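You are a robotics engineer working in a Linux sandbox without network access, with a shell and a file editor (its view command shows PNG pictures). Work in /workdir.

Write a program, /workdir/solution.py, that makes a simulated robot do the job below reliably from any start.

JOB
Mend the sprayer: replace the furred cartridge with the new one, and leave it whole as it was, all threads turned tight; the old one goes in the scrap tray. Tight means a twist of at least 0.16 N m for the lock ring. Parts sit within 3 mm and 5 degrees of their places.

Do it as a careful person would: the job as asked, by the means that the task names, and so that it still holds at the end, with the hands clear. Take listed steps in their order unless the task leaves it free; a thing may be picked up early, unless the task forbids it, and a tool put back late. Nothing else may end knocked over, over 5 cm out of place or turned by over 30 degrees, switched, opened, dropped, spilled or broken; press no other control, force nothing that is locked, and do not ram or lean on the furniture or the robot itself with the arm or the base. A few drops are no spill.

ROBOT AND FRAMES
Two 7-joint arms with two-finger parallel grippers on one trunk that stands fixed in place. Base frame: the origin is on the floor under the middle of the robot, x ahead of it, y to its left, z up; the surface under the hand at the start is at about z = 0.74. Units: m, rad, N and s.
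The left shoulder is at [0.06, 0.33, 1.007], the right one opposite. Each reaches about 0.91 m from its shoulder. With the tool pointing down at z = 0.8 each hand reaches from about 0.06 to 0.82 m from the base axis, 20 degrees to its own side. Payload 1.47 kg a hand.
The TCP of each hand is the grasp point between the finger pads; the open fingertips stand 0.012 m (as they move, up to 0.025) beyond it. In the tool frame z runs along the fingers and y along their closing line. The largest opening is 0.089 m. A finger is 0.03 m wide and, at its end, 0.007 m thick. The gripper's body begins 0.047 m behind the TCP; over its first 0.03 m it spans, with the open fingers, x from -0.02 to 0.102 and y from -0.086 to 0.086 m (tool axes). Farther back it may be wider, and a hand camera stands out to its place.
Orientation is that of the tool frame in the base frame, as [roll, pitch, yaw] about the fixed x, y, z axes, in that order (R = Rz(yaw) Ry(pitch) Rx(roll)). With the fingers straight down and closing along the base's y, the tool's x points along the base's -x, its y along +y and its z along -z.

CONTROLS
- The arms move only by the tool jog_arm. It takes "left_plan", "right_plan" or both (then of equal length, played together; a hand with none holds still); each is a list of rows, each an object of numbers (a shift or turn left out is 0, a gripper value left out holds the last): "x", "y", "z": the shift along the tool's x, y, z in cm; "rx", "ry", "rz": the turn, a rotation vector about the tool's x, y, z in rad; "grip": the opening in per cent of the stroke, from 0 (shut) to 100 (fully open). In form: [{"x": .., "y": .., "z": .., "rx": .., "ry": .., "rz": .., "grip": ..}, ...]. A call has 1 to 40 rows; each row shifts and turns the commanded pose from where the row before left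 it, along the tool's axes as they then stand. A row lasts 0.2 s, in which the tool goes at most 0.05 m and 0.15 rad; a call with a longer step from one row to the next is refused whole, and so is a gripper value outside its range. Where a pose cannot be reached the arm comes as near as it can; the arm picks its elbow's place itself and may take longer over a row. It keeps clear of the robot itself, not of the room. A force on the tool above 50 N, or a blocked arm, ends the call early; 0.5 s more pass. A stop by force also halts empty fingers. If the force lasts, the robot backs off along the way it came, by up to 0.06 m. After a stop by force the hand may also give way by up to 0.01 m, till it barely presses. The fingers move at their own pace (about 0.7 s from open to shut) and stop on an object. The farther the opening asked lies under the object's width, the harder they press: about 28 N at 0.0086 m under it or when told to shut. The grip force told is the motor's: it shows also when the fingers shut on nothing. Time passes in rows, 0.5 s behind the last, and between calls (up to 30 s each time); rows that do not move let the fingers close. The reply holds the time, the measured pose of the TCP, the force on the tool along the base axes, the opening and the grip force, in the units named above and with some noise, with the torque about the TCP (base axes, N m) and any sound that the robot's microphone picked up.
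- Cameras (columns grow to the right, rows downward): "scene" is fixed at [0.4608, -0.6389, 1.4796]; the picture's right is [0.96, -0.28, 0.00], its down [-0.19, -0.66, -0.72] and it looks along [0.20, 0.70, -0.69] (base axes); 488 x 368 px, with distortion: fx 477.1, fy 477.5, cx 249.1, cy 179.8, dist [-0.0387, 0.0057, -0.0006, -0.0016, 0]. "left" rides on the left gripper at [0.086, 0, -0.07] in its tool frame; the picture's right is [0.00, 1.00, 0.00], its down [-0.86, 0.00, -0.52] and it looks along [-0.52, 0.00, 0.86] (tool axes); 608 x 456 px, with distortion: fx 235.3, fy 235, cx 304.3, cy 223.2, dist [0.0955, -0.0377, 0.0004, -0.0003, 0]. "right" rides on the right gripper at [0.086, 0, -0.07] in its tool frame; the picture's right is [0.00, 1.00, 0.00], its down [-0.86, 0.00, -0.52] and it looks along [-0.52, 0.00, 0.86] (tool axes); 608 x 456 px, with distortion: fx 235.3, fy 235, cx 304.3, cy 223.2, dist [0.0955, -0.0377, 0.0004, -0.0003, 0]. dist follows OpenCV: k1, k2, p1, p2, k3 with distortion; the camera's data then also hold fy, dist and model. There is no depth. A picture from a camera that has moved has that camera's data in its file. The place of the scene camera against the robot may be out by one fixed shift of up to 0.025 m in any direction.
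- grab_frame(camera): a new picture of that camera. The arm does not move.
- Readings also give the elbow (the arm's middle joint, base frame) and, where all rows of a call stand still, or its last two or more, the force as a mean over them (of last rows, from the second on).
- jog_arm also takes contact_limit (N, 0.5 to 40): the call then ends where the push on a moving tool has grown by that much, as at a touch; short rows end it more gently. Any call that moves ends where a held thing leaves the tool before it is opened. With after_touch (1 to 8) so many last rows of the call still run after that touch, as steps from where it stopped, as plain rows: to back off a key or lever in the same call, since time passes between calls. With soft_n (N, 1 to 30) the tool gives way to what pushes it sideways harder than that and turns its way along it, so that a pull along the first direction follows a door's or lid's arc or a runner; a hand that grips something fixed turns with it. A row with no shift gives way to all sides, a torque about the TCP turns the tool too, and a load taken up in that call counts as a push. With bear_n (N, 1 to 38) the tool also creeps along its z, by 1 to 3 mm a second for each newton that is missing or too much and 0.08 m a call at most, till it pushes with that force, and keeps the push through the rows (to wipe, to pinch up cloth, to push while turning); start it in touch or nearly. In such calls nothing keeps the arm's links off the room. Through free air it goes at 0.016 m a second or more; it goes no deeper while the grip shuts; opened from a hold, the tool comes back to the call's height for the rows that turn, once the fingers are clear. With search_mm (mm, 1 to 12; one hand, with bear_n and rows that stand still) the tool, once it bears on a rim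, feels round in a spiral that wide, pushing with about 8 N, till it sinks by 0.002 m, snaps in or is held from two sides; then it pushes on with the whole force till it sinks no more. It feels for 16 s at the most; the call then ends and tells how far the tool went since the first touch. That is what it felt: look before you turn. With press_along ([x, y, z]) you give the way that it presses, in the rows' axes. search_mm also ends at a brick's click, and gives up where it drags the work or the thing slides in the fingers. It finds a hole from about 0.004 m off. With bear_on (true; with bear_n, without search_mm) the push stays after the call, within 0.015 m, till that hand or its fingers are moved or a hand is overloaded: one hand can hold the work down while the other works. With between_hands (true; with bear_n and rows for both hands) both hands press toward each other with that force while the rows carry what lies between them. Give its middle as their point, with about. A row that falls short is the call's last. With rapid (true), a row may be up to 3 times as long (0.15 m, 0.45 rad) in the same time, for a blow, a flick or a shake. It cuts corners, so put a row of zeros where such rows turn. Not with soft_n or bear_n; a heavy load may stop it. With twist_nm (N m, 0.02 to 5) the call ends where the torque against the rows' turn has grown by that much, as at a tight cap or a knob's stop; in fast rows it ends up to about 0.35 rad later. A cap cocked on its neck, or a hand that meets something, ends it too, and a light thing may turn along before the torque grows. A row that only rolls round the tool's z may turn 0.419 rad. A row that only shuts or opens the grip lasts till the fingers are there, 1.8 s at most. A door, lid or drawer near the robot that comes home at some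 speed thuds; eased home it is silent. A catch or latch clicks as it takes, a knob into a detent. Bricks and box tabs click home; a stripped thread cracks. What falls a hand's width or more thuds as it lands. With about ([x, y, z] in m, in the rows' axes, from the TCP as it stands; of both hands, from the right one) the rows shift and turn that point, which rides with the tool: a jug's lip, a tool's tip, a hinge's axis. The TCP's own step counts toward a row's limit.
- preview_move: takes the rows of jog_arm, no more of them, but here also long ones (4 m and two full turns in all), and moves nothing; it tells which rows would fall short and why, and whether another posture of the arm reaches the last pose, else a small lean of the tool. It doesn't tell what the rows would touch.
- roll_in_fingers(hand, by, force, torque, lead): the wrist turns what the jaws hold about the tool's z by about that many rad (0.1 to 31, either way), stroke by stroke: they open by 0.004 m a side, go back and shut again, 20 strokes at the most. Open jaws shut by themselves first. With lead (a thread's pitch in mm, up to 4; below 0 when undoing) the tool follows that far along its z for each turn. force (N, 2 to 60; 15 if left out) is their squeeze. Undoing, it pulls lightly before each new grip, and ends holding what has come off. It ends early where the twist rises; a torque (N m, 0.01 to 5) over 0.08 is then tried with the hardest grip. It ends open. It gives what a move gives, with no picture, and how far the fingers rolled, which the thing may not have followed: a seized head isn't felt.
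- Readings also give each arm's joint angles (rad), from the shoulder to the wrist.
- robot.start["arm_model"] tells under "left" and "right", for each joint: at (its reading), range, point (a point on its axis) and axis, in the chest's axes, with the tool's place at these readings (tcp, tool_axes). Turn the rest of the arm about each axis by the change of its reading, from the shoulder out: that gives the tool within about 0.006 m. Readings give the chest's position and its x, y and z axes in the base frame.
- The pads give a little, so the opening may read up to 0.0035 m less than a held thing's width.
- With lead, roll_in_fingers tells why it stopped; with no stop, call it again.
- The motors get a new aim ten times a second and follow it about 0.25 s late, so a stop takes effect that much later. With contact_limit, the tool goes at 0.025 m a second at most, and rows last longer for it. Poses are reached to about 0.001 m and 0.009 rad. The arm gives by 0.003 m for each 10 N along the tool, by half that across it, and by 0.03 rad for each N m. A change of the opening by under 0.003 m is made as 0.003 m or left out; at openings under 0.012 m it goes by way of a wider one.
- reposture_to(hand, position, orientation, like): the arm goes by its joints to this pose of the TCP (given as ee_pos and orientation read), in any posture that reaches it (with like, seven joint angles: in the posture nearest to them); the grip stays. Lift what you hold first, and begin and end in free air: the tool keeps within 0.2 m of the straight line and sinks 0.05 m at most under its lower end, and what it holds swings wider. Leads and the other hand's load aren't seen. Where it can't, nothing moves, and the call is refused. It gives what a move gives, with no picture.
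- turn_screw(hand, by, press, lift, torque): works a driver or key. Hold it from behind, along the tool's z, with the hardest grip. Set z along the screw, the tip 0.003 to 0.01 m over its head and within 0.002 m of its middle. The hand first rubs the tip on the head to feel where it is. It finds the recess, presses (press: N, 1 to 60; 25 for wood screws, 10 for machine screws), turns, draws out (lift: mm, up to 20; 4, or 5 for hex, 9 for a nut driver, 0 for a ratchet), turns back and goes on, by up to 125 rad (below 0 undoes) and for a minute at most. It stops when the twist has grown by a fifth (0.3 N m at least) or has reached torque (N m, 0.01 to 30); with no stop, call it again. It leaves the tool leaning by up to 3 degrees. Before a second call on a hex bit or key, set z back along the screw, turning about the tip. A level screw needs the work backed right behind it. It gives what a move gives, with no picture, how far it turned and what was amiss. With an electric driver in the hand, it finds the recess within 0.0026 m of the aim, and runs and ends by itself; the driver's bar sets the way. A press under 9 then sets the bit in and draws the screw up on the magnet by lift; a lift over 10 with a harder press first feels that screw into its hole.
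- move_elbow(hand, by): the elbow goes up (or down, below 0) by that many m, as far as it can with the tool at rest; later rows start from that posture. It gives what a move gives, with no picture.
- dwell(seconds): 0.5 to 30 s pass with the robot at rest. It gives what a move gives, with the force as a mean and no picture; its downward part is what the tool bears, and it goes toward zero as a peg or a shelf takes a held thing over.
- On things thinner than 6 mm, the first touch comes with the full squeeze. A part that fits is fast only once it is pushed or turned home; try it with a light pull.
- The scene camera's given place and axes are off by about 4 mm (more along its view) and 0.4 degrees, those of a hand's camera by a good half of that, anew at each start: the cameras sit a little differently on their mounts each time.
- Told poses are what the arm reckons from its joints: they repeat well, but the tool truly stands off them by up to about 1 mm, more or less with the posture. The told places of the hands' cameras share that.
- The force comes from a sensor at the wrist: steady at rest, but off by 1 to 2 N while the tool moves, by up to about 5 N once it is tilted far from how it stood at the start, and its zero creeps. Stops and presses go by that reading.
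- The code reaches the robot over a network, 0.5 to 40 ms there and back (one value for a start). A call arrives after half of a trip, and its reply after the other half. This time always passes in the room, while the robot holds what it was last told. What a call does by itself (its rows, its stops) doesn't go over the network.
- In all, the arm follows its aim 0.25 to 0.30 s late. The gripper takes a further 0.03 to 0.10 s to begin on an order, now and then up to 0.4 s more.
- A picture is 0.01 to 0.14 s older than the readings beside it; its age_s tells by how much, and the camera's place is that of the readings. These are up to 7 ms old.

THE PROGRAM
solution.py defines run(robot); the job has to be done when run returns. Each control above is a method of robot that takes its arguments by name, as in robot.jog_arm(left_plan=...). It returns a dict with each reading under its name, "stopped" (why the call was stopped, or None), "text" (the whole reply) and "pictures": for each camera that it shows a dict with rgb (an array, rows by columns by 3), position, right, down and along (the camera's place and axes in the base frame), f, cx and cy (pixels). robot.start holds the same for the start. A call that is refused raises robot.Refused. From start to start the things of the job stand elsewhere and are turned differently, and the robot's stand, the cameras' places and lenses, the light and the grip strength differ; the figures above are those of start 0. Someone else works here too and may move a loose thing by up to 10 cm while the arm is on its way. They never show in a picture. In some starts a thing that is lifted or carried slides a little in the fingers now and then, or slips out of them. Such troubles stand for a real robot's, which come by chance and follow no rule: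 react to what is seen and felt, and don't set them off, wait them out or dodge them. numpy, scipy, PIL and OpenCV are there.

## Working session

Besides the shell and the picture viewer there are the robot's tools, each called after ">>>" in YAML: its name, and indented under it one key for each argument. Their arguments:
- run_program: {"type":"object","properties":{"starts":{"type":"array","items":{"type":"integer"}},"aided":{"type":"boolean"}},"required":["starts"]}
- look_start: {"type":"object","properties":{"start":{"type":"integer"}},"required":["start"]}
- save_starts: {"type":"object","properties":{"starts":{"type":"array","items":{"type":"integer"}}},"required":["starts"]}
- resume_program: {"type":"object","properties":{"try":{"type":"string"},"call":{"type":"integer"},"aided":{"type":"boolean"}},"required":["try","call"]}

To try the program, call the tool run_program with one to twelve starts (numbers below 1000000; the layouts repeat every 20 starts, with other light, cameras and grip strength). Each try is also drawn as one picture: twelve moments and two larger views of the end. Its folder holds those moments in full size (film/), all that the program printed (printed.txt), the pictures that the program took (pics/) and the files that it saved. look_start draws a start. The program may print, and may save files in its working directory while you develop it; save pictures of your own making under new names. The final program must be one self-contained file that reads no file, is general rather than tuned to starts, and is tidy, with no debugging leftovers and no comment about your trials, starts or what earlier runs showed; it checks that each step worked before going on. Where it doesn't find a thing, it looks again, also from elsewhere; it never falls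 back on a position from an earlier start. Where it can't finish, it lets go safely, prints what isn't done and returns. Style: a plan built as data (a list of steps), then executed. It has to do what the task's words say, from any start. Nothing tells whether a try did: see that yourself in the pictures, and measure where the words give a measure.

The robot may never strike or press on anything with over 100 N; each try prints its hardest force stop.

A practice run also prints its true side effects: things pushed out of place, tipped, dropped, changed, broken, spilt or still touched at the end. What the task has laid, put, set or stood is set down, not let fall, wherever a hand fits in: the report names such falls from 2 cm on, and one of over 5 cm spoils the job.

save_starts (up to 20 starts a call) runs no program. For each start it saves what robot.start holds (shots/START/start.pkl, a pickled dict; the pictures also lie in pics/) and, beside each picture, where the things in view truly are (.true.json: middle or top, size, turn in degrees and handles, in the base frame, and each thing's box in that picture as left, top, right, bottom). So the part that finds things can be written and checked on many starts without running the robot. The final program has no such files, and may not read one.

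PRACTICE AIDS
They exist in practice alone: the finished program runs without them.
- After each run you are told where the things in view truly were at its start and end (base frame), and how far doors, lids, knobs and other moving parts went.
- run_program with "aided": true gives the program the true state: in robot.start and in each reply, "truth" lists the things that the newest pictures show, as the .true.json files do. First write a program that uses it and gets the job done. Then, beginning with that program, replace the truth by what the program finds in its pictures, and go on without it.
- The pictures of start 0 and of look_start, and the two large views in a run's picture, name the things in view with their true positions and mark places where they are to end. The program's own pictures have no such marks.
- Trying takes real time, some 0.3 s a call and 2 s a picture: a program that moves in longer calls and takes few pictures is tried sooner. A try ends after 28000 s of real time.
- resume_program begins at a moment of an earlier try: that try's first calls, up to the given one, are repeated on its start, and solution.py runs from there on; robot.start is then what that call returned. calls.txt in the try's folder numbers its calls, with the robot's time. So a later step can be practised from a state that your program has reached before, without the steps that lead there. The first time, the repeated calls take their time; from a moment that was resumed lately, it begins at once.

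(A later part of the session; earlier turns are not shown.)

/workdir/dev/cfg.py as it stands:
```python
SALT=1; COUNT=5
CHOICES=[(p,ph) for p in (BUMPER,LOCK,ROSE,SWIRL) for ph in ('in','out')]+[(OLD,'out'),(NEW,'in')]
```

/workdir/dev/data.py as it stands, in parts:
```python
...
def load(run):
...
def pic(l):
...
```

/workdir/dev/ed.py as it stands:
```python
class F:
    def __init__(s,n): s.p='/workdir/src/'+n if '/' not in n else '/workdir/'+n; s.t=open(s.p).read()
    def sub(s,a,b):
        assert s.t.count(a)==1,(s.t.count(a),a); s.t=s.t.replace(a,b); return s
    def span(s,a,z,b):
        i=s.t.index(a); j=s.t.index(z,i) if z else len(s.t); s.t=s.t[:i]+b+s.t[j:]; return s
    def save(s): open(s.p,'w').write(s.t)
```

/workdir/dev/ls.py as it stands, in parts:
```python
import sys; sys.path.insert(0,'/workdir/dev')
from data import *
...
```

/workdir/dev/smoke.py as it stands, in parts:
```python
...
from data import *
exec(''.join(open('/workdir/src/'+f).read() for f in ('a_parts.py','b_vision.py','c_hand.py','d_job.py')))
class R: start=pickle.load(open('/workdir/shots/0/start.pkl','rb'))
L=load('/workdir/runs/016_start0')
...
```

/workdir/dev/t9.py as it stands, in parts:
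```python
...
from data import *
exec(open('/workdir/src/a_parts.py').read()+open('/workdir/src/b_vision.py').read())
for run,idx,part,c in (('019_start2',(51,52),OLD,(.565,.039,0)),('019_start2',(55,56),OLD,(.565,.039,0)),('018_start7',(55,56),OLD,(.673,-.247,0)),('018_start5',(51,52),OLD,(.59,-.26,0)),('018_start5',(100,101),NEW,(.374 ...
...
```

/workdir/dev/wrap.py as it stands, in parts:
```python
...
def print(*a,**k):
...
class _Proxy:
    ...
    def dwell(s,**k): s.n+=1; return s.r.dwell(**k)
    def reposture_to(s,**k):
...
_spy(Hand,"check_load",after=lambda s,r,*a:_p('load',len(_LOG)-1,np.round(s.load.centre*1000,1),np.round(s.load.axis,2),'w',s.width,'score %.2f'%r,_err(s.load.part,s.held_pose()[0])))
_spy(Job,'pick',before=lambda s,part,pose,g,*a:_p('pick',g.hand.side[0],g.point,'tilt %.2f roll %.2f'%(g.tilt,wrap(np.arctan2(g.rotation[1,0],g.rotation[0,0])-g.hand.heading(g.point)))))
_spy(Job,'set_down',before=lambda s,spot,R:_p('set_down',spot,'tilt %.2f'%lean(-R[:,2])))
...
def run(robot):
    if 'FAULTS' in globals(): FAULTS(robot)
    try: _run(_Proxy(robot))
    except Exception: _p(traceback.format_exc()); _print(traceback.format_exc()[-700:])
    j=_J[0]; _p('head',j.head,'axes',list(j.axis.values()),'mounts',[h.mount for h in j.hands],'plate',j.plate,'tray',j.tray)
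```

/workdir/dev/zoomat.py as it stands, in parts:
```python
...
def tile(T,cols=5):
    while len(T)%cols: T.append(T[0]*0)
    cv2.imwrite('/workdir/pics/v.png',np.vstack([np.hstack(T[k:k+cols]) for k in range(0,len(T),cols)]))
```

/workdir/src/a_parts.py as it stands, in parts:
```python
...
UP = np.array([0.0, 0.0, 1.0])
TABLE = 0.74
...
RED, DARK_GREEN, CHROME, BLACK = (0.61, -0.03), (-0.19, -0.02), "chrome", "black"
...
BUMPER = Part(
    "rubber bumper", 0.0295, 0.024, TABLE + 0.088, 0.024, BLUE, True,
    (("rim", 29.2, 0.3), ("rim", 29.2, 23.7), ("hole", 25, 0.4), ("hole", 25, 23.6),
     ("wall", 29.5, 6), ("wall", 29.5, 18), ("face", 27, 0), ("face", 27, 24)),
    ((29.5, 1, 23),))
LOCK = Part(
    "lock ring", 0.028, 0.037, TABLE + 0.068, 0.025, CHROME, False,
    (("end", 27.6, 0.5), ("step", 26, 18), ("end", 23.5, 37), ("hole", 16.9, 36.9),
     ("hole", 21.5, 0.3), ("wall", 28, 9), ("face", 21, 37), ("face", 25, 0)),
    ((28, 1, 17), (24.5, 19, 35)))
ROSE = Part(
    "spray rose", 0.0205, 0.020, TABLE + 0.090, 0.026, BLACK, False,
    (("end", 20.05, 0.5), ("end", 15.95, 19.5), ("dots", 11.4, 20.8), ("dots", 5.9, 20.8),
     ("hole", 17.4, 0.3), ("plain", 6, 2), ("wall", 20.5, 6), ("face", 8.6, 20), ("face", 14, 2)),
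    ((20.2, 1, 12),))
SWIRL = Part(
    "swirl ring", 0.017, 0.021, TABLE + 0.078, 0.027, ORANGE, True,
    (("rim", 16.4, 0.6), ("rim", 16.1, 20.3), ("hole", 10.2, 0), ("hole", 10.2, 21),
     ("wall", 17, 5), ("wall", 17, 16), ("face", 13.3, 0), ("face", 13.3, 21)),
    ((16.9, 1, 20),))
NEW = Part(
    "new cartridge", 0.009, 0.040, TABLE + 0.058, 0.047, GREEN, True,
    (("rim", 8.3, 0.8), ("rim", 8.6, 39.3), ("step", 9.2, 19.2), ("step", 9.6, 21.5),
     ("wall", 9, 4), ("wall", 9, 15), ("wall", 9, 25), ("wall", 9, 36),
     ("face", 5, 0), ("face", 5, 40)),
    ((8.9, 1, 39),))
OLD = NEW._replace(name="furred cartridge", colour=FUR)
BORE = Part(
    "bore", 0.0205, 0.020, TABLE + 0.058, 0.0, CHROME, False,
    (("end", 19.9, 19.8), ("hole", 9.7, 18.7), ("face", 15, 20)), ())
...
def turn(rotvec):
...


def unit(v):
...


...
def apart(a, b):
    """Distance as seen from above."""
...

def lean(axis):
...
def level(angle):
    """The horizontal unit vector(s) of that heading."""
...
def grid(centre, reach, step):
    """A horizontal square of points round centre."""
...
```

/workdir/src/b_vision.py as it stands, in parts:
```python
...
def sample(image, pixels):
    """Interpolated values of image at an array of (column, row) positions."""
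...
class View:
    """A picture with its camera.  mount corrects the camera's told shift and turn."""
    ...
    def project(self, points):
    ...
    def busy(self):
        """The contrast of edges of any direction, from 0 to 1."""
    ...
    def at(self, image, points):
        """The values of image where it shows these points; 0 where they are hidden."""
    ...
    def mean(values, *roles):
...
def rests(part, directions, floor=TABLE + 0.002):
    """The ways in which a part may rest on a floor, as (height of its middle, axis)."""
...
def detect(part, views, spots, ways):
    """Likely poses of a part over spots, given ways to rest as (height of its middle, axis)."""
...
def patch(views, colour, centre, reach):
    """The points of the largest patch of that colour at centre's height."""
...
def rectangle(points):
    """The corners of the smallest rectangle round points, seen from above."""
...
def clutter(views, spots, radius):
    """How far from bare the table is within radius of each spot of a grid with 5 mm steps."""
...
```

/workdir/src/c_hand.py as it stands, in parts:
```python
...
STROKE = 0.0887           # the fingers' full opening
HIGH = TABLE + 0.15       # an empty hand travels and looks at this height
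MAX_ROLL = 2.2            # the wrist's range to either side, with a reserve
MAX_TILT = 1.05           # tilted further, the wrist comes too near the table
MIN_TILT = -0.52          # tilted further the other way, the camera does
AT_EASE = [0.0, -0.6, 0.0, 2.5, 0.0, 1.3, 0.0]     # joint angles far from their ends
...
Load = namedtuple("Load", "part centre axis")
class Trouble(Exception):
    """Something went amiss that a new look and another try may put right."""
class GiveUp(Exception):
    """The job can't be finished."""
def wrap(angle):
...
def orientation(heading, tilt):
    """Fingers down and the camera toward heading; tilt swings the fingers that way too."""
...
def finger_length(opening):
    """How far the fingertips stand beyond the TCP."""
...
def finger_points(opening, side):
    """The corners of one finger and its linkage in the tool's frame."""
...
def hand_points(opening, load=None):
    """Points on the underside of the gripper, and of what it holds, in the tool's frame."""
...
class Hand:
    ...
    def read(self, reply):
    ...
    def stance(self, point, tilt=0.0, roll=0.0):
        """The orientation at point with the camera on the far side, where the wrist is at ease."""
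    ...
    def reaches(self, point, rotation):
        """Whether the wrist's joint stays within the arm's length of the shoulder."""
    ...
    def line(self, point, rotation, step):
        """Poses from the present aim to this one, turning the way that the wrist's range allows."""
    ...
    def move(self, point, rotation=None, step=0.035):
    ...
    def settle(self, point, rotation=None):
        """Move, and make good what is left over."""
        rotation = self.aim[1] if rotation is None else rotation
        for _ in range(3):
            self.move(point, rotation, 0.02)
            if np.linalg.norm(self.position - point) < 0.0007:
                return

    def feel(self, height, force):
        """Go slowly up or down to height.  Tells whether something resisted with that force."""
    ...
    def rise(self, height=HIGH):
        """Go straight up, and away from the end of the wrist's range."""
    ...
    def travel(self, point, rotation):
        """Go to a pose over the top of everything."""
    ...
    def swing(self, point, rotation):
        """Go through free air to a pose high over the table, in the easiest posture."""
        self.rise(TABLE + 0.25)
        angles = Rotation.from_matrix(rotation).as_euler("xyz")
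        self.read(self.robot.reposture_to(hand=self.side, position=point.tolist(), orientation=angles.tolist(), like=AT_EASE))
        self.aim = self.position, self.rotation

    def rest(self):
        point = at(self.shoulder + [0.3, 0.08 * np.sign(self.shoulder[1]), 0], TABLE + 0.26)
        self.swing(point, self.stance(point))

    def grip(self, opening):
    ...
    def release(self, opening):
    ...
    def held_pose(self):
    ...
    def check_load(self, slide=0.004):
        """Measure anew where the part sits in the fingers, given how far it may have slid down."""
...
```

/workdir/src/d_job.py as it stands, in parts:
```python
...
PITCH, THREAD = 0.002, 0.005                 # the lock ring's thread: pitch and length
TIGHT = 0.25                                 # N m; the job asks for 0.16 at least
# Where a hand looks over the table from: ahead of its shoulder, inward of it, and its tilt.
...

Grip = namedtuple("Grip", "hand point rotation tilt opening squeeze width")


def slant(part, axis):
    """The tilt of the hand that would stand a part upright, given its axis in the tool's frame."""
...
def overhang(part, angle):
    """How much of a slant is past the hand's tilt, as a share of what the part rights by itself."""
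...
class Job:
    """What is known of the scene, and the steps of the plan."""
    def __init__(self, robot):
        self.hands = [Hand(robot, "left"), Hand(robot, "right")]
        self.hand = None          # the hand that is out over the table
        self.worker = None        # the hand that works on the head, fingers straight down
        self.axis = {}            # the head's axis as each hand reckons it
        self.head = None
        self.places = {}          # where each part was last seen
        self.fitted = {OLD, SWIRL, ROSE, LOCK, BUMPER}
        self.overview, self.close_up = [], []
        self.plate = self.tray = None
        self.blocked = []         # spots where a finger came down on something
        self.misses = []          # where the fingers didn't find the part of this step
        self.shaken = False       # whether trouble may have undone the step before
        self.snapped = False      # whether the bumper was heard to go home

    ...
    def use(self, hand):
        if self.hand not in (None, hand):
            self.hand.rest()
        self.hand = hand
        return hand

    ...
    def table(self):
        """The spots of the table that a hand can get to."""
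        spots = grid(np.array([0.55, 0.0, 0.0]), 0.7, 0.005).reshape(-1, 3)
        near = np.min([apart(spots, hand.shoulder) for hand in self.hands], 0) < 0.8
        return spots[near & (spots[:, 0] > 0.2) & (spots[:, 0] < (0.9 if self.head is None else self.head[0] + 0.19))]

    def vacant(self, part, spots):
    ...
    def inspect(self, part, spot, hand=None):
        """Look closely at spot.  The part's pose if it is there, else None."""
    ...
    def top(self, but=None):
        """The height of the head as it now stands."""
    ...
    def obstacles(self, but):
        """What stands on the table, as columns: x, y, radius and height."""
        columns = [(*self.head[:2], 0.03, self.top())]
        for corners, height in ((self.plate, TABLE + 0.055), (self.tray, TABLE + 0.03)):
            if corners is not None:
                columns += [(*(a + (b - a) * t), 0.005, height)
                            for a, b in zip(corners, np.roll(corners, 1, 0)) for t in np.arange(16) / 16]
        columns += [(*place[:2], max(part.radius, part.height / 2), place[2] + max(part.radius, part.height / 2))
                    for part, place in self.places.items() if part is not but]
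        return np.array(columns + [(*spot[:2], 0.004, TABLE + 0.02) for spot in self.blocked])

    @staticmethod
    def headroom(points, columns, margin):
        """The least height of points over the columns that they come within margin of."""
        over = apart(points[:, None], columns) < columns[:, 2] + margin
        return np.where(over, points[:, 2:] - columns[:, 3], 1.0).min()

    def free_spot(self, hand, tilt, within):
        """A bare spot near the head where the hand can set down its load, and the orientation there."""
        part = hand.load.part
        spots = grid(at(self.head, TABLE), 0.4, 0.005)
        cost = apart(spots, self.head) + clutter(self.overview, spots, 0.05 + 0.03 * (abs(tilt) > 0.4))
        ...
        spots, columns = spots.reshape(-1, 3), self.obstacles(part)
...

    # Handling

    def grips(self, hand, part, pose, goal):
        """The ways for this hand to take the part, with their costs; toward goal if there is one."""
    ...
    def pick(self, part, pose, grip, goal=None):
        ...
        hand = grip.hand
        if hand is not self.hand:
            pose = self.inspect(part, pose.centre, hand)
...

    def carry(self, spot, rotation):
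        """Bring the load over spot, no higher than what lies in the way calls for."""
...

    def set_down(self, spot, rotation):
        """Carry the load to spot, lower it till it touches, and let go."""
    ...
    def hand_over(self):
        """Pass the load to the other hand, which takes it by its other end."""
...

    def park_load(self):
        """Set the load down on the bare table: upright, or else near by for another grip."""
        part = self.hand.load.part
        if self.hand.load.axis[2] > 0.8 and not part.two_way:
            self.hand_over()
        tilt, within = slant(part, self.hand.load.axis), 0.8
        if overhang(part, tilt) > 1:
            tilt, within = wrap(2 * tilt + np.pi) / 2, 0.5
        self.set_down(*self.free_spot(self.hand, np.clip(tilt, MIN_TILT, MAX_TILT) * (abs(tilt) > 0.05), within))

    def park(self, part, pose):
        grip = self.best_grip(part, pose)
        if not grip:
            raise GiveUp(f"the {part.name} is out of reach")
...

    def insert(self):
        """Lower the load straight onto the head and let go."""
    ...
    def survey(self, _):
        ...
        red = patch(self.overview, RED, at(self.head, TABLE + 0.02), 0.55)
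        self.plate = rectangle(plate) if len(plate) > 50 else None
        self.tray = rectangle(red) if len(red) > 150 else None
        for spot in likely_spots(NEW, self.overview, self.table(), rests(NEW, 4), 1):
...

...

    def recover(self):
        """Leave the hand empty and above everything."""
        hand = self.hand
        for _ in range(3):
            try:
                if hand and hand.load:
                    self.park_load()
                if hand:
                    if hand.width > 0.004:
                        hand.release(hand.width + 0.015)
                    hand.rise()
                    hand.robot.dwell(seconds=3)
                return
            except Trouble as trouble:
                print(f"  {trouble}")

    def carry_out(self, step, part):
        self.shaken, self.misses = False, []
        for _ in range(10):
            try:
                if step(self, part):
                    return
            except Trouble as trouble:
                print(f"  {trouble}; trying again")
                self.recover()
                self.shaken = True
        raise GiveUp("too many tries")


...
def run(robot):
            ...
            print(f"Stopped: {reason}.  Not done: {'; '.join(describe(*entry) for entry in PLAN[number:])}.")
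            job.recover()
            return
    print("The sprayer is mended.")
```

View /workdir/runs/020_start8/film.png

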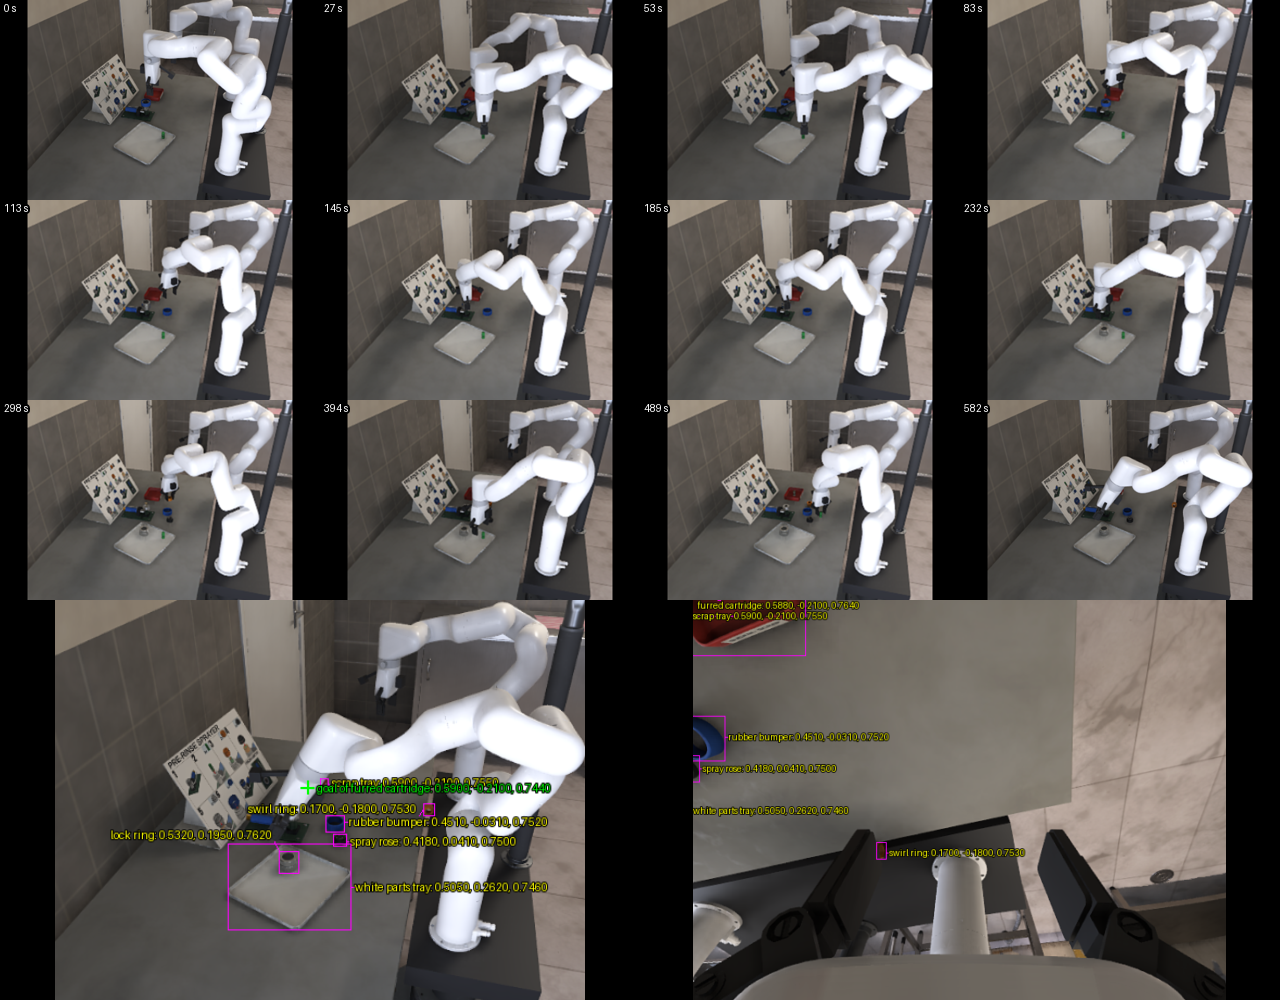

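```bash
cd /workdir; cp -r src src_v020; python3 - <<'E'
import sys; sys.path.insert(0,'dev')
from ed import F
f=F('d_job.py')
f.sub('''Grip = namedtuple("Grip", "hand point rotation tilt opening squeeze width")
''','''# The sprayer's handle, bracket and lever as columns: along and across its plate, radius, height.
SPRAYER = ([(along, 0.0, 0.013, 0.05) for along in np.arange(0.03, 0.15, 0.012)]
           + [(0.05, across, 0.012, 0.053) for across in (-0.012, 0.012)]
           + [(along, -0.033, 0.005, 0.04) for along in np.arange(0.04, 0.135, 0.008)])

Grip = namedtuple("Grip", "cost hand point rotation tilt opening width")
''')
f.sub('''        self.plate = self.tray = None
        self.blocked = []         # spots where a finger came down on something
''','''        self.sprayer = []         # the columns that stand for its handle
        self.tray = None          # the scrap tray's corners
        self.blocked = []         # columns where a finger came down on something
        self.tried = []           # the grips of this step so far
''')
f.sub('''        near = np.min([apart(spots, hand.shoulder) for hand in self.hands], 0) < 0.8
        return spots[near & (spots[:, 0] > 0.2) & (spots[:, 0] < (0.9 if self.head is None else self.head[0] + 0.19))]
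''','''        reach = np.min([apart(spots, hand.shoulder) for hand in self.hands], 0)
        back = 0.9 if self.head is None else self.head[0] + 0.19
        return spots[(0.16 < reach) & (reach < 0.8) & (0.15 < spots[:, 0]) & (spots[:, 0] < back)]
''')
f.span('''        columns = [(*self.head[:2], 0.03, self.top())]''','''    @staticmethod''','''        radius = max(part.radius for part in self.fitted | {BORE})
        columns = [(*self.head[:2], radius, self.top()), *self.sprayer, *self.blocked]
        if self.tray is not None:
            columns += [(*(a + (b - a) * t), 0.005, TABLE + 0.03)
                        for a, b in zip(self.tray, np.roll(self.tray, 1, 0)) for t in np.arange(16) / 16]
        for part, place in self.places.items():
            if part is not but and part not in self.fitted:
                size = max(part.radius, part.height / 2)
                columns.append((*place[:2], size, place[2] + size))
        return np.array(columns)

''')
f.span('''    def free_spot(''','''    # Handling''','''    def free_spot(self, tilt, roll, within):
        """A bare spot near the head where the hand can set down its load, and the orientation there."""
        hand = self.hand
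        columns = self.obstacles(hand.load.part)
        spots = grid(at(self.head, TABLE), 0.45, 0.005)
        cost = apart(spots, self.head) + clutter(self.overview, spots, 0.05 + 0.03 * (abs(tilt) > 0.4))
        cost += 0.5 * (apart(spots, hand.shoulder) > within)
        spots = spots[::2, ::2].reshape(-1, 3)[np.argsort(cost[::2, ::2].ravel())[:3000]]
        roomy = np.all(apart(spots[:, None], columns) > columns[:, 2] + 0.055, 1)
        points = hand_points(min(hand.width + 0.025, STROKE), hand.load)
        for spot in spots[roomy & (0.27 < spots[:, 0]) & (spots[:, 0] < self.head[0] + 0.02)]:
            for rotation in (hand.stance(spot, tilt, roll), *(turn(UP * yaw) @ hand.stance(spot, tilt) for yaw in (-0.5, 0.5))):
                placed = points @ rotation.T
                point = spot - at(rotation @ hand.load.centre, placed[:, 2].min())
                stances = ((hand, rotation), (self.worker, self.worker.stance(point)))
                if (all(arm.reaches(at(point, z), turned) for arm, turned in stances for z in (point[2], HIGH))
                        and self.headroom(point + placed, columns, 0.012) > 0.005):
                    return spot, rotation
                if not tilt:
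                    break
        if tilt:
            return self.free_spot(0.0, roll, 0.5)
        raise GiveUp(f"there is no room to set down the {hand.load.part.name}")

''')
f.span('''    def grips(self''','''    def carry(self''','''    def holds(self, hand, part, pose):
        """The ways of closing on the part, as (cost, TCP, orientation, tilt, width between the fingers)."""
        centre, across = pose.centre, 2 * part.radius
        on_side = abs(pose.axis[2]) < 0.7
        foot = centre[2] - (part.radius if on_side else part.height / 2)
        if on_side:
            along = np.arctan2(pose.axis[1], pose.axis[0])
            ways = [(0, along + side * np.pi, across, 0) for side in (0, 1)]
            ways += [(2 + 20 * abs(shift), along + side * np.pi, part.height, shift)
                     for side in (-0.5, 0.5) for shift in (-0.01, 0, 0.01)]
        else:
            ways = [(0, hand.heading(centre) + step * 0.32, across, 0) for step in range(-8, 9)]
        for cost, heading, width, shift in ways:
            for tilt in (MIN_TILT, MIN_TILT / 2, 0, 0.1, 0.2, 0.3, 0.4, 0.5) + on_side * (0.8, MAX_TILT):
                rotation = orientation(heading, tilt)
                if part is BUMPER and not on_side and not self.on_head(pose):
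                    yield cost, at(centre + 0.025 * rotation[:, 1], foot + part.height + 0.0155), rotation, tilt, WALL
                elif lean(pose.axis) < 0.5:
                    yield cost, at(centre, foot + part.hold + 0.01 * abs(tilt)), rotation, tilt, width
                else:
                    tip = finger_length(width)
                    low = foot + 0.002 + tip * np.cos(tilt) + 0.015 * abs(np.sin(tilt))
                    back = max((low - centre[2]) / np.cos(tilt), tip - 0.009)
                    yield cost, centre - back * rotation[:, 2] + shift * level(heading), rotation, tilt, width

    def hindrance(self, grip, columns):
        """A cost for what stands or shows where the open fingers and the gripper would be."""
        room = self.headroom(grip.point + hand_points(grip.opening) @ grip.rotation.T, columns, 0.003)
        swept = [(x, side * y, finger_length(grip.width)) for x in np.linspace(-0.015, 0.015, 9)
                 for y in np.linspace(grip.width / 2 + 0.004, grip.opening / 2 + 0.008, 5) for side in (-1, 1)]
        view = self.close_up[0]
        edges = sample(view.busy(), view.project(grip.point + np.array(swept) @ grip.rotation.T))
        return (room < 0.002) * (HOPELESS - 50 * room) + 4 * np.mean(edges > 0.6)

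    def grips(self, hand, part, pose, goal):
        """The grips that this hand can reach, and bring to goal if there is one."""
        columns = self.obstacles(part)
        for cost, point, rotation, tilt, width in self.holds(hand, part, pose):
            roll = abs(wrap(np.arctan2(rotation[1, 1], rotation[0, 1]) - np.pi / 2 - np.pi - hand.heading(point)))
            ends = [(point, rotation), (at(point, HIGH), rotation)]
            if goal is not None:
                ends.append((at(goal, HIGH), hand.stance(goal, tilt)))
            if roll > MAX_ROLL + 0.4 or not all(hand.reaches(*end) for end in ends):
                continue
            axis = rotation.T @ pose.axis
            if abs(axis[0]) > 0.45 and abs(pose.axis[2]) < 0.7 and goal is None:
                cost += 0.3 * abs(tilt) + min(overhang(part, slant(part, axis)), 1.8)
            else:
                cost += 2 * abs(tilt) + (tilt < 0)
            cost += 0.2 * roll + (roll > MAX_ROLL) + 0.3 * (hand is not self.worker)
            cost += 1.5 * sum(tried.hand is hand and apart(tried.point, point) < 0.008
                              and np.linalg.norm(tried.rotation - rotation) < 0.4 for tried in self.tried)
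            for narrow, gap in enumerate((0.015, 0.01) if width == WALL else (0.022, 0.01)):
                grip = Grip(cost + 0.5 * narrow, hand, point, rotation, tilt, min(width + gap, STROKE), width)
                yield grip if self.on_head(pose) else grip._replace(cost=grip.cost + self.hindrance(grip, columns))

    def best_grip(self, part, pose, goal=None, hands=None):
        """The cheapest grip.  One that is to serve as far as a goal has to be free of hindrance."""
        grips = [grip for hand in hands or self.hands for grip in self.grips(hand, part, pose, goal)
                 if goal is None or grip.cost < HOPELESS]
        return min(grips, key=lambda grip: grip.cost, default=None)

    def pick(self, part, pose, grip, goal=None):
        """Take the part, measure how it sits in the fingers, and lift it.  Tells whether it came free."""
        hand = grip.hand
        if hand is not self.hand:
            self.tried.append(grip._replace(point=pose.centre * 0))
            pose = self.inspect(part, pose.centre, hand)
            grip = pose and self.best_grip(part, pose, goal, [hand])
            if not grip:
                raise Trouble(f"the {hand.side} hand can't take the {part.name}")
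        self.tried.append(grip)
        on_head, point = self.on_head(pose), grip.point
        hand.travel(at(point, max(HIGH, point[2] + 0.02)), grip.rotation)
        hand.grip(grip.opening)
        clear = pose.centre[2] + max(part.radius, part.height / 2) + 0.03
        hand.settle(at(point, min(clear, hand.aim[0][2])), grip.rotation)
        if hand.feel(point[2], 6):
            point = at(point, hand.position[2] + 0.002)
            if point[2] > grip.point[2] + 0.007:
                if not on_head:
                    tips = [finger_points(grip.opening, side)[:6] @ hand.rotation.T + hand.position for side in (-1, 1)]
                    self.blocked += [(*tip.mean(0)[:2], 0.004, tip[:, 2].min() + 0.002) for tip in tips]
                raise Trouble(f"the fingers came down on something by the {part.name}")
        hand.settle(point, grip.rotation)
        hand.grip(grip.width - 0.01 if part is BUMPER and on_head else 0.0)
        if not -(0.012 if part is BUMPER and grip.width > 0.02 else 0.005) < hand.width - grip.width < (0.005 if on_head else 0.0025):
            hand.release(grip.opening)
            self.misses.append(pose.centre)
            raise Trouble(f"the fingers missed the {part.name}")
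        centre = hand.rotation.T @ (pose.centre - hand.position)
        centre[1] = (grip.rotation.T @ (pose.centre - grip.point))[1]
        hand.load = Load(part, centre, hand.rotation.T @ pose.axis)
        hand.check_load()
        if on_head:
            if hand.feel(hand.position[2] + 0.014, 35 if part is BUMPER else 10):
                hand.move(point)
                hand.release(grip.opening)
                return False
            self.fitted.discard(part)
        return True

''')
f.sub("            self.tried.append(grip._replace(point=pose.centre * 0))\n","")
f.span('''    def park_load(self''','''    def park(self''','''    def park_load(self):
        """Set the load down on the bare table: upright, or else so that it is easy to grip anew."""
        part, _, axis = self.hand.load
        if axis[2] > 0.8 and not part.two_way:
            self.hand_over()
        tilt, roll, within = slant(part, self.hand.load.axis), 0.0, 0.8
        if abs(axis[1]) > 0.7:
            tilt, roll, within = 0.0, np.pi / 2, 0.5
        elif overhang(part, tilt) > 1:
            tilt, within = wrap(2 * tilt + np.pi) / 2, 0.5
        self.set_down(*self.free_spot(np.clip(tilt, MIN_TILT, MAX_TILT) * (abs(tilt) > 0.05), roll, within))

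''')
f.sub('''        self.plate = rectangle(plate) if len(plate) > 50 else None
''','''        along = unit(at(rectangle(plate).mean(0) - self.head[:2] if len(plate) > 50 else self.head, 0))
        self.sprayer = [(*(self.head + ahead * along + across * np.cross(UP, along))[:2], radius, TABLE + height)
                        for ahead, across, radius, height in SPRAYER]
''')
f.sub('''TIGHT = 0.25 ''','''WALL = 0.009                                 # what the fingers read with the bumper's wall between them
HOPELESS = 5                                 # the least cost of a grip that would run into something
TIGHT = 0.25 ''')
f.sub("self.shaken, self.misses = False, []","self.shaken, self.misses, self.tried = False, [], []")
f.span('''    def recover(self''','''    def carry_out''','''    def recover(self):
        """Leave the hand empty and above everything."""
        hand = self.hand
        for _ in range(3 if hand else 0):
            try:
                if hand.load:
                    self.park_load()
                    hand = self.hand
                if hand.width > 0.004:
                    hand.release(hand.width + 0.015)
                hand.rise()
                hand.robot.dwell(seconds=3)
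                return
            except Trouble as trouble:
                print(f"  {trouble}")

    def abandon(self):
        """Let go safely: where nothing better works, a load is lowered onto what lies under it."""
        hand = self.hand
        for way in (self.recover, lambda: hand.load and self.set_down(hand.held_pose()[0], hand.aim[1]), hand.rest):
            try:
                way()
            except (Trouble, GiveUp, hand.robot.Refused) as reason:
                print(f"  {reason}")

''')
f.sub('''            job.recover()
            return''','''            job.abandon()
            return''')
f.sub("        self.hand = None          # the hand that is out over the table","        self.hand = self.hands[0]  # the hand that is out over the table")
f.sub('''        if self.hand not in (None, hand):''','''        if hand is not self.hand:''')
f.sub("range(3 if hand else 0)","range(3)")
f.save()
w=F('dev/wrap.py'); w.sub("'plate',j.plate,","'sprayer',j.sprayer[:1],j.sprayer[9:10],").sub("'tilt %.2f roll %.2f'%(g.tilt,","'cost %.2f open %.3f w %.3f tilt %.2f roll %.2f'%(g.cost,g.opening,g.width,g.tilt,").save()
E
cat > dev/offline.py <<'E'
import sys,pickle,time; sys.path.insert(0,'/workdir/dev')
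from data import *
exec(''.join(open('/workdir/src/'+f).read() for f in ('a_parts.py','b_vision.py','c_hand.py','d_job.py')))
class R: start=pickle.load(open('/workdir/shots/0/start.pkl','rb'))
PARTS=(BUMPER,LOCK,ROSE,SWIRL,NEW,OLD)
def view(l): return View(pic(l),l['mount'])
def job(run,i):
    L=load(run); j=Job(R); T={}
    for l in L[:i+3]: T.update(l['truth'])
    j.head=np.array([l for l in L if 'rubber bumper' in l['truth']][0]['truth']['rubber bumper']['centre'])
    j.worker=j.hands[0]; j.axis={h:j.head for h in j.hands}; j.hand=j.hands[L[i]['side']=='right']
    j.overview=[view(l) for l in L[:4]]; j.close_up=[view(l) for l in L[i:i+3]]
    plate=patch(j.overview,DARK_GREEN,at(j.head,TABLE+0.005),0.18); along=unit(at(rectangle(plate).mean(0)-j.head[:2],0))
    j.sprayer=[(*(j.head+a*along+b*np.cross(UP,along))[:2],r,TABLE+h) for a,b,r,h in SPRAYER]
    j.tray=rectangle(patch(j.overview,RED,at(j.head,TABLE+0.02),0.55))
    j.places={p:np.array(T[p.name]['centre']) for p in PARTS if p.name in T}
    j.fitted={p for p,c in j.places.items() if c[2]>0.8}
    return j,L
def show(j,part,g,k=0,size=130):
    v=j.close_up[k]; c=v.project(j.places[part]); o=np.round(c-size).astype(int)
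    im=np.pad(v.picture['rgb'][:,:,::-1],((300,300),(300,300),(0,0)))[o[1]+300:o[1]+300+2*size,o[0]+300:o[0]+300+2*size]
    im=cv2.resize(np.clip((im/255.)**0.75*280,0,255).astype('uint8'),(390,390),interpolation=cv2.INTER_CUBIC)
    P=lambda p:np.round((v.project(np.array(p))-o)*390/(2*size)).astype(np.int32)
    for x,y,r,h in j.obstacles(part): cv2.polylines(im,[P(np.array([x,y,h])+r*level(np.arange(12)*np.pi/6))],True,(0,255,255),1)
    if g:
        for s in (-1,1): cv2.polylines(im,[P(g.point+finger_points(g.opening,s)[[0,2,5,3]]@g.rotation.T)],True,(0,0,255),1)
        cv2.line(im,tuple(P(g.point)),tuple(P(g.point+0.03*g.rotation[:,0])),(255,0,255),1)
    return im
def tile(T,cols=4):
    while len(T)%cols: T.append(T[0]*0)
    cv2.imwrite('/workdir/pics/v.png',np.vstack([np.hstack(T[k:k+cols]) for k in range(0,len(T),cols)]))
def told(g): return 'none' if not g else '%s cost %.2f tilt %.2f open %.3f w %.3f roll %.2f'%(g.hand.side[0],g.cost,g.tilt,g.opening,g.width,wrap(np.arctan2(g.rotation[1,0],g.rotation[0,0])-g.hand.heading(g.point)))
E
cat > dev/t10.py <<'E'
from offline import *
T=[]
for run,i,part in (('020_start3',96,SWIRL),('020_start6',103,SWIRL),('020_start15',85,NEW),('020_start9',90,NEW)):
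    j,L=job('/workdir/runs/'+run,i); t=time.time()
    spot=j.places[part]
    pose=max(detect(part,j.close_up,grid(spot,0.036,0.003),rests(part,12)),key=score_of)
    if part.two_way and pose.axis[2]<0: pose=pose._replace(axis=-pose.axis)
    t=time.time(); g=j.best_grip(part,pose); print(run,pose.centre*1000,pose.axis,pose.score,told(g),'|',told(j.best_grip(part,pose,j.head,[j.worker])),time.time()-t)
    T.append(show(j,part,g))
    j.blocked+=[(*(finger_points(g.opening,s)[:6]@g.rotation.T+g.point).mean(0)[:2],0.004,TABLE+0.015) for s in (-1,1)]; j.tried.append(g)
    g=j.best_grip(part,pose); print('   then',told(g)); T.append(show(j,part,g,1))
    j.hand=g.hand; g.hand.load=Load(part,g.rotation.T@(pose.centre-g.point),g.rotation.T@pose.axis); g.hand.width=g.width
    for a in ((0,0,.8),(0,np.pi/2,.5),(MIN_TILT,0,.8),(MAX_TILT,0,.8)):
        t=time.time(); s,r=j.free_spot(*a); print('   spot',a,s[:2],'%.2f'%lean(-r[:,2]),'%.1fs'%(time.time()-t))
tile(T)
E
cd dev; python3 t10.py
```

```text
Traceback (most recent call last):
  File "/workdir/dev/t10.py", line 8, in <module>
    t=time.time(); g=j.best_grip(part,pose); print(run,pose.centre*1000,pose.axis,pose.score,told(g),'|',told(j.best_grip(part,pose,j.head,[j.worker])),time.time()-t)
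                     ~~~~~~~~~~~^^^^^^^^^^^
  File "<string>", line 878, in best_grip
  File "<string>", line 857, in grips
  File "<string>", line 833, in holds
TypeError: can't multiply sequence by non-int of type 'numpy.bool'
```

View /workdir/pics/v.png

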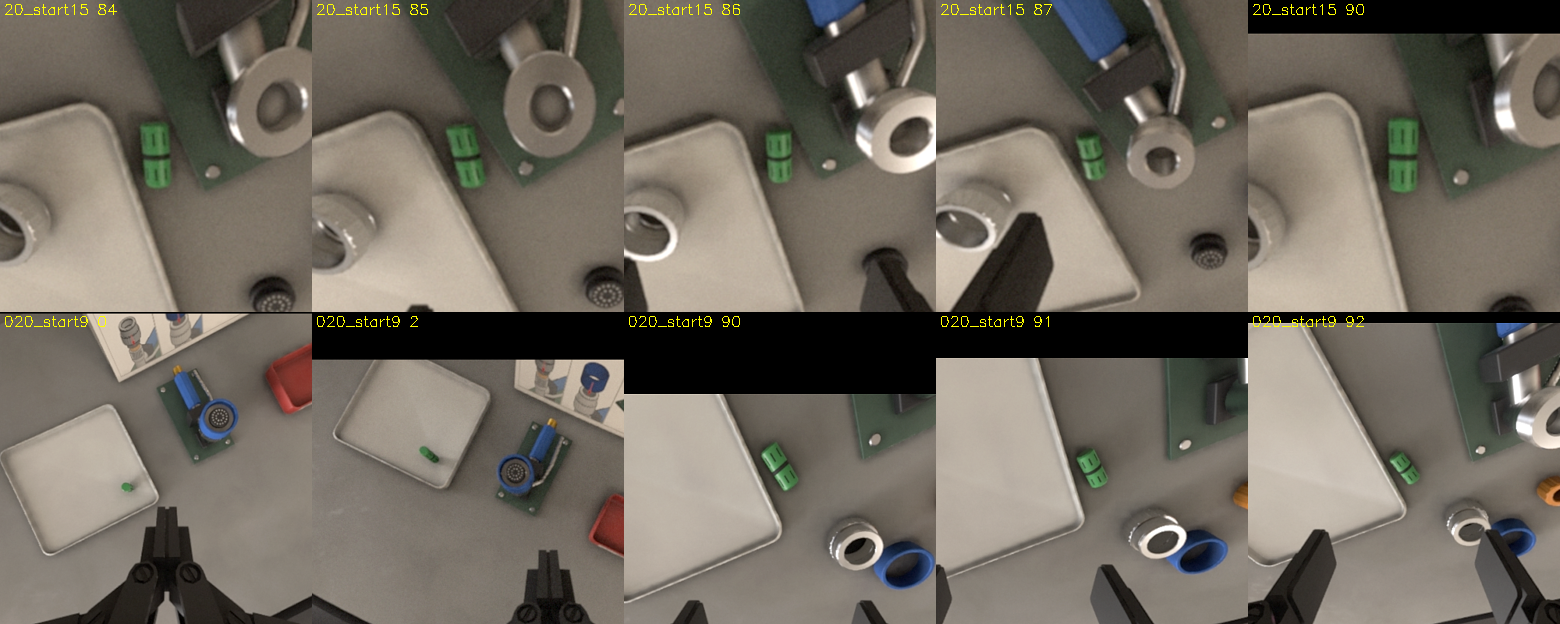

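```bash
cd /workdir; python3 - <<'E'
import sys; sys.path.insert(0,'dev')
from ed import F
f=F('d_job.py')
f.sub("+ on_side * (0.8, MAX_TILT):","+ ((0.8, MAX_TILT) if on_side else ()):")
f.span('''                rotation = orientation(heading, tilt)
                if part is BUMPER''','''    def hindrance''','''                rotation = orientation(heading, tilt)
                if by_wall:
                    point = at(centre + 0.025 * rotation[:, 1], foot + part.height + 0.0155)
                elif lean(pose.axis) < 0.5:
                    point = at(centre, foot + part.hold + 0.01 * abs(tilt))
                else:
                    tip = finger_length(width)
                    low = foot + 0.002 + tip * np.cos(tilt) + 0.015 * abs(np.sin(tilt))
                    back = max((low - centre[2]) / np.cos(tilt), tip - 0.009)
                    point = centre - back * rotation[:, 2] + shift * level(heading)
                yield cost, point, heading, tilt, width

''')
f.sub("(cost, TCP, orientation, tilt, width between the fingers)","(cost, TCP, heading, tilt, width between the fingers)")
f.sub('''        centre, across = pose.centre, 2 * part.radius
        on_side = abs(pose.axis[2]) < 0.7
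''','''        centre, on_side = pose.centre, abs(pose.axis[2]) < 0.7
        by_wall = part is BUMPER and not on_side and not self.on_head(pose)
        across = WALL if by_wall else 2 * part.radius
''')
f.sub('''        for cost, point, rotation, tilt, width in self.holds(hand, part, pose):
            roll = abs(wrap(np.arctan2(rotation[1, 1], rotation[0, 1]) - np.pi / 2 - np.pi - hand.heading(point)))
''','''        for cost, point, heading, tilt, width in self.holds(hand, part, pose):
            rotation, roll = orientation(heading, tilt), abs(wrap(heading - hand.heading(point)))
''')
f.save()
E
cd dev; python3 t10.py
```

```text
020_start3 [555.67 124.59 750.72] [-0.  0.  1.] 0.8730299435980812 r cost 0.73 tilt 0.00 open 0.056 w 0.034 roll 1.28 | l cost 0.95 tilt 0.40 open 0.056 w 0.034 roll -0.32 0.5496835708618164
   then l cost 1.45 tilt 0.40 open 0.044 w 0.034 roll 0.32
   spot (0, 0, 0.8) [0.45 0.08] 0.00 0.1s
   spot (0, 1.5707963267948966, 0.5) [0.44 0.08] 0.00 0.0s
   spot (-0.52, 0, 0.8) [ 0.43 -0.01] 0.52 0.0s
   spot (1.05, 0, 0.8) [0.43 0.  ] 1.05 0.0s
020_start6 [690.62  84.19 754.68] [-0.03  0.34  0.94] 0.8697806892496194 l cost 0.81 tilt 0.10 open 0.056 w 0.034 roll 1.92 | l cost 0.81 tilt 0.10 open 0.056 w 0.034 roll 1.92 0.30582261085510254
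   then l cost 2.62 tilt -0.26 open 0.056 w 0.034 roll 1.92
   spot (0, 0, 0.8) [ 0.5  -0.12] 0.00 0.1s
   spot (0, 1.5707963267948966, 0.5) [0.4 0. ] 0.00 0.0s
   spot (-0.52, 0, 0.8) [0.4 0. ] 0.52 0.0s
   spot (1.05, 0, 0.8) [ 0.46 -0.12] 1.05 0.0s
020_start15 [570.94  99.56 749.07] [-0.91  0.42  0.02] 0.7031344198134658 l cost 1.83 tilt 1.05 open 0.040 w 0.018 roll -0.01 | l cost 1.89 tilt 0.30 open 0.040 w 0.018 roll -0.01 0.272144079208374
   then l cost 2.80 tilt 0.00 open 0.062 w 0.040 roll 1.56
   spot (0, 0, 0.8) [ 0.47 -0.11] 0.00 0.1s
   spot (0, 1.5707963267948966, 0.5) [ 0.36 -0.02] 0.00 0.0s
   spot (-0.52, 0, 0.8) [ 0.4  -0.11] 0.52 0.0s
   spot (1.05, 0, 0.8) [ 0.41 -0.12] 1.05 0.0s
020_start9 [557.74 106.52 749.26] [0.98 0.19 0.01] 0.7261423737921353 l cost 1.39 tilt -0.52 open 0.040 w 0.018 roll 0.61 | l cost 1.32 tilt 0.00 open 0.040 w 0.018 roll 0.62 0.2995493412017822
   then l cost 2.41 tilt 0.00 open 0.062 w 0.040 roll -0.95
   spot (0, 0, 0.8) [ 0.39 -0.1 ] 0.00 0.1s
   spot (0, 1.5707963267948966, 0.5) [ 0.35 -0.07] 0.00 0.0s
   spot (-0.52, 0, 0.8) [ 0.39 -0.1 ] 0.52 0.0s
   spot (1.05, 0, 0.8) [ 0.39 -0.13] 1.05 0.0s
```

View /workdir/pics/v.png

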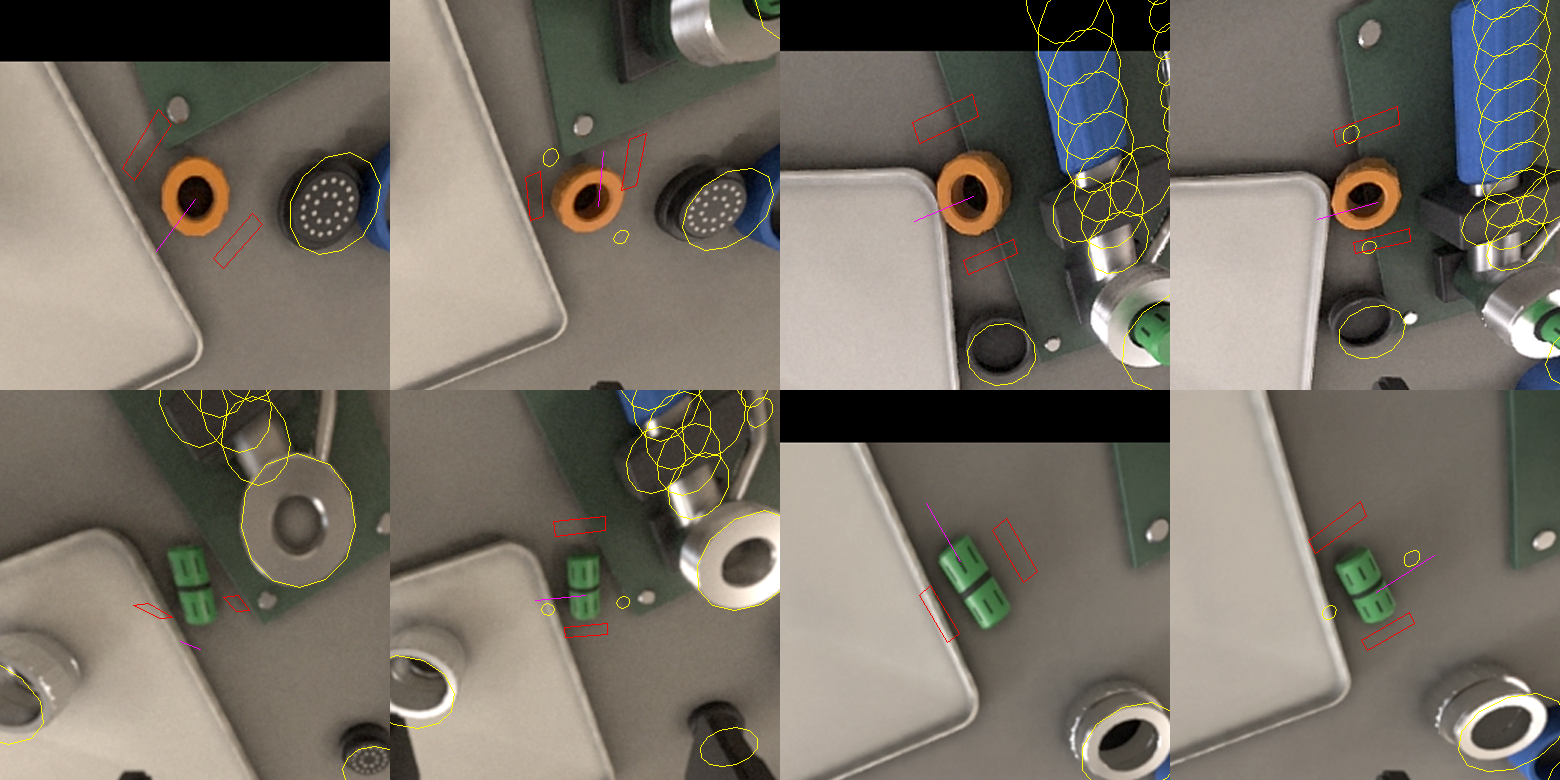

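```bash
cd /workdir; python3 - <<'E'
import sys; sys.path.insert(0,'dev')
from ed import F
f=F('d_job.py')
f.sub("for x in np.linspace(-0.015, 0.015, 9)","for x in np.linspace(-0.018, 0.018, 13)")
f.sub("+ 4 * np.mean(edges > 0.6)","+ min(10 * np.mean(edges > 0.6), 3)")
f.sub('''        hand = self.hand
        for _ in range(3):
            try:
                if hand.load:
                    self.park_load()
                    hand = self.hand
''','''        for _ in range(3):
            try:
                if self.hand.load:
                    self.park_load()
                hand = self.hand
''')
f.save()
h=F('c_hand.py')
h.sub('''        self.read(self.robot.reposture_to(hand=self.side, position=point.tolist(), orientation=angles.tolist(), like=AT_EASE))
        self.aim = self.position, self.rotation
''','''        try:
            self.read(self.robot.reposture_to(
                hand=self.side, position=point.tolist(), orientation=angles.tolist(), like=AT_EASE))
            self.aim = self.position, self.rotation
        except self.robot.Refused:
            self.move(point, rotation)
''').save()
E
cd dev; python3 t10.py | grep -v spot; cd ..; dev/build.sh dev/wrap.py dev/faults.py dev/cfg.py
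```

```text
020_start3 [555.67 124.59 750.72] [-0.  0.  1.] 0.8730299435980812 r cost 1.17 tilt 0.00 open 0.056 w 0.034 roll 1.28 | l cost 1.25 tilt 0.40 open 0.056 w 0.034 roll -0.32 0.6126635074615479
   then l cost 1.58 tilt 0.50 open 0.044 w 0.034 roll -0.00
020_start6 [690.62  84.19 754.68] [-0.03  0.34  0.94] 0.8697806892496194 l cost 1.94 tilt 0.20 open 0.056 w 0.034 roll 1.92 | l cost 1.94 tilt 0.20 open 0.056 w 0.034 roll 1.92 0.34131693840026855
   then l cost 3.13 tilt -0.52 open 0.056 w 0.034 roll 1.60
020_start15 [570.94  99.56 749.07] [-0.91  0.42  0.02] 0.7031344198134658 l cost 3.32 tilt 1.05 open 0.040 w 0.018 roll -0.01 | l cost 3.33 tilt 0.30 open 0.028 w 0.018 roll -0.01 0.299877405166626
   then l cost 3.61 tilt 0.20 open 0.062 w 0.040 roll -1.57
020_start9 [557.74 106.52 749.26] [0.98 0.19 0.01] 0.7261423737921353 l cost 2.62 tilt -0.52 open 0.028 w 0.018 roll 0.61 | l cost 2.47 tilt 0.00 open 0.028 w 0.018 roll 0.62 0.33598804473876953
   then l cost 2.90 tilt 0.10 open 0.062 w 0.040 roll -0.94
1368 solution.py
```

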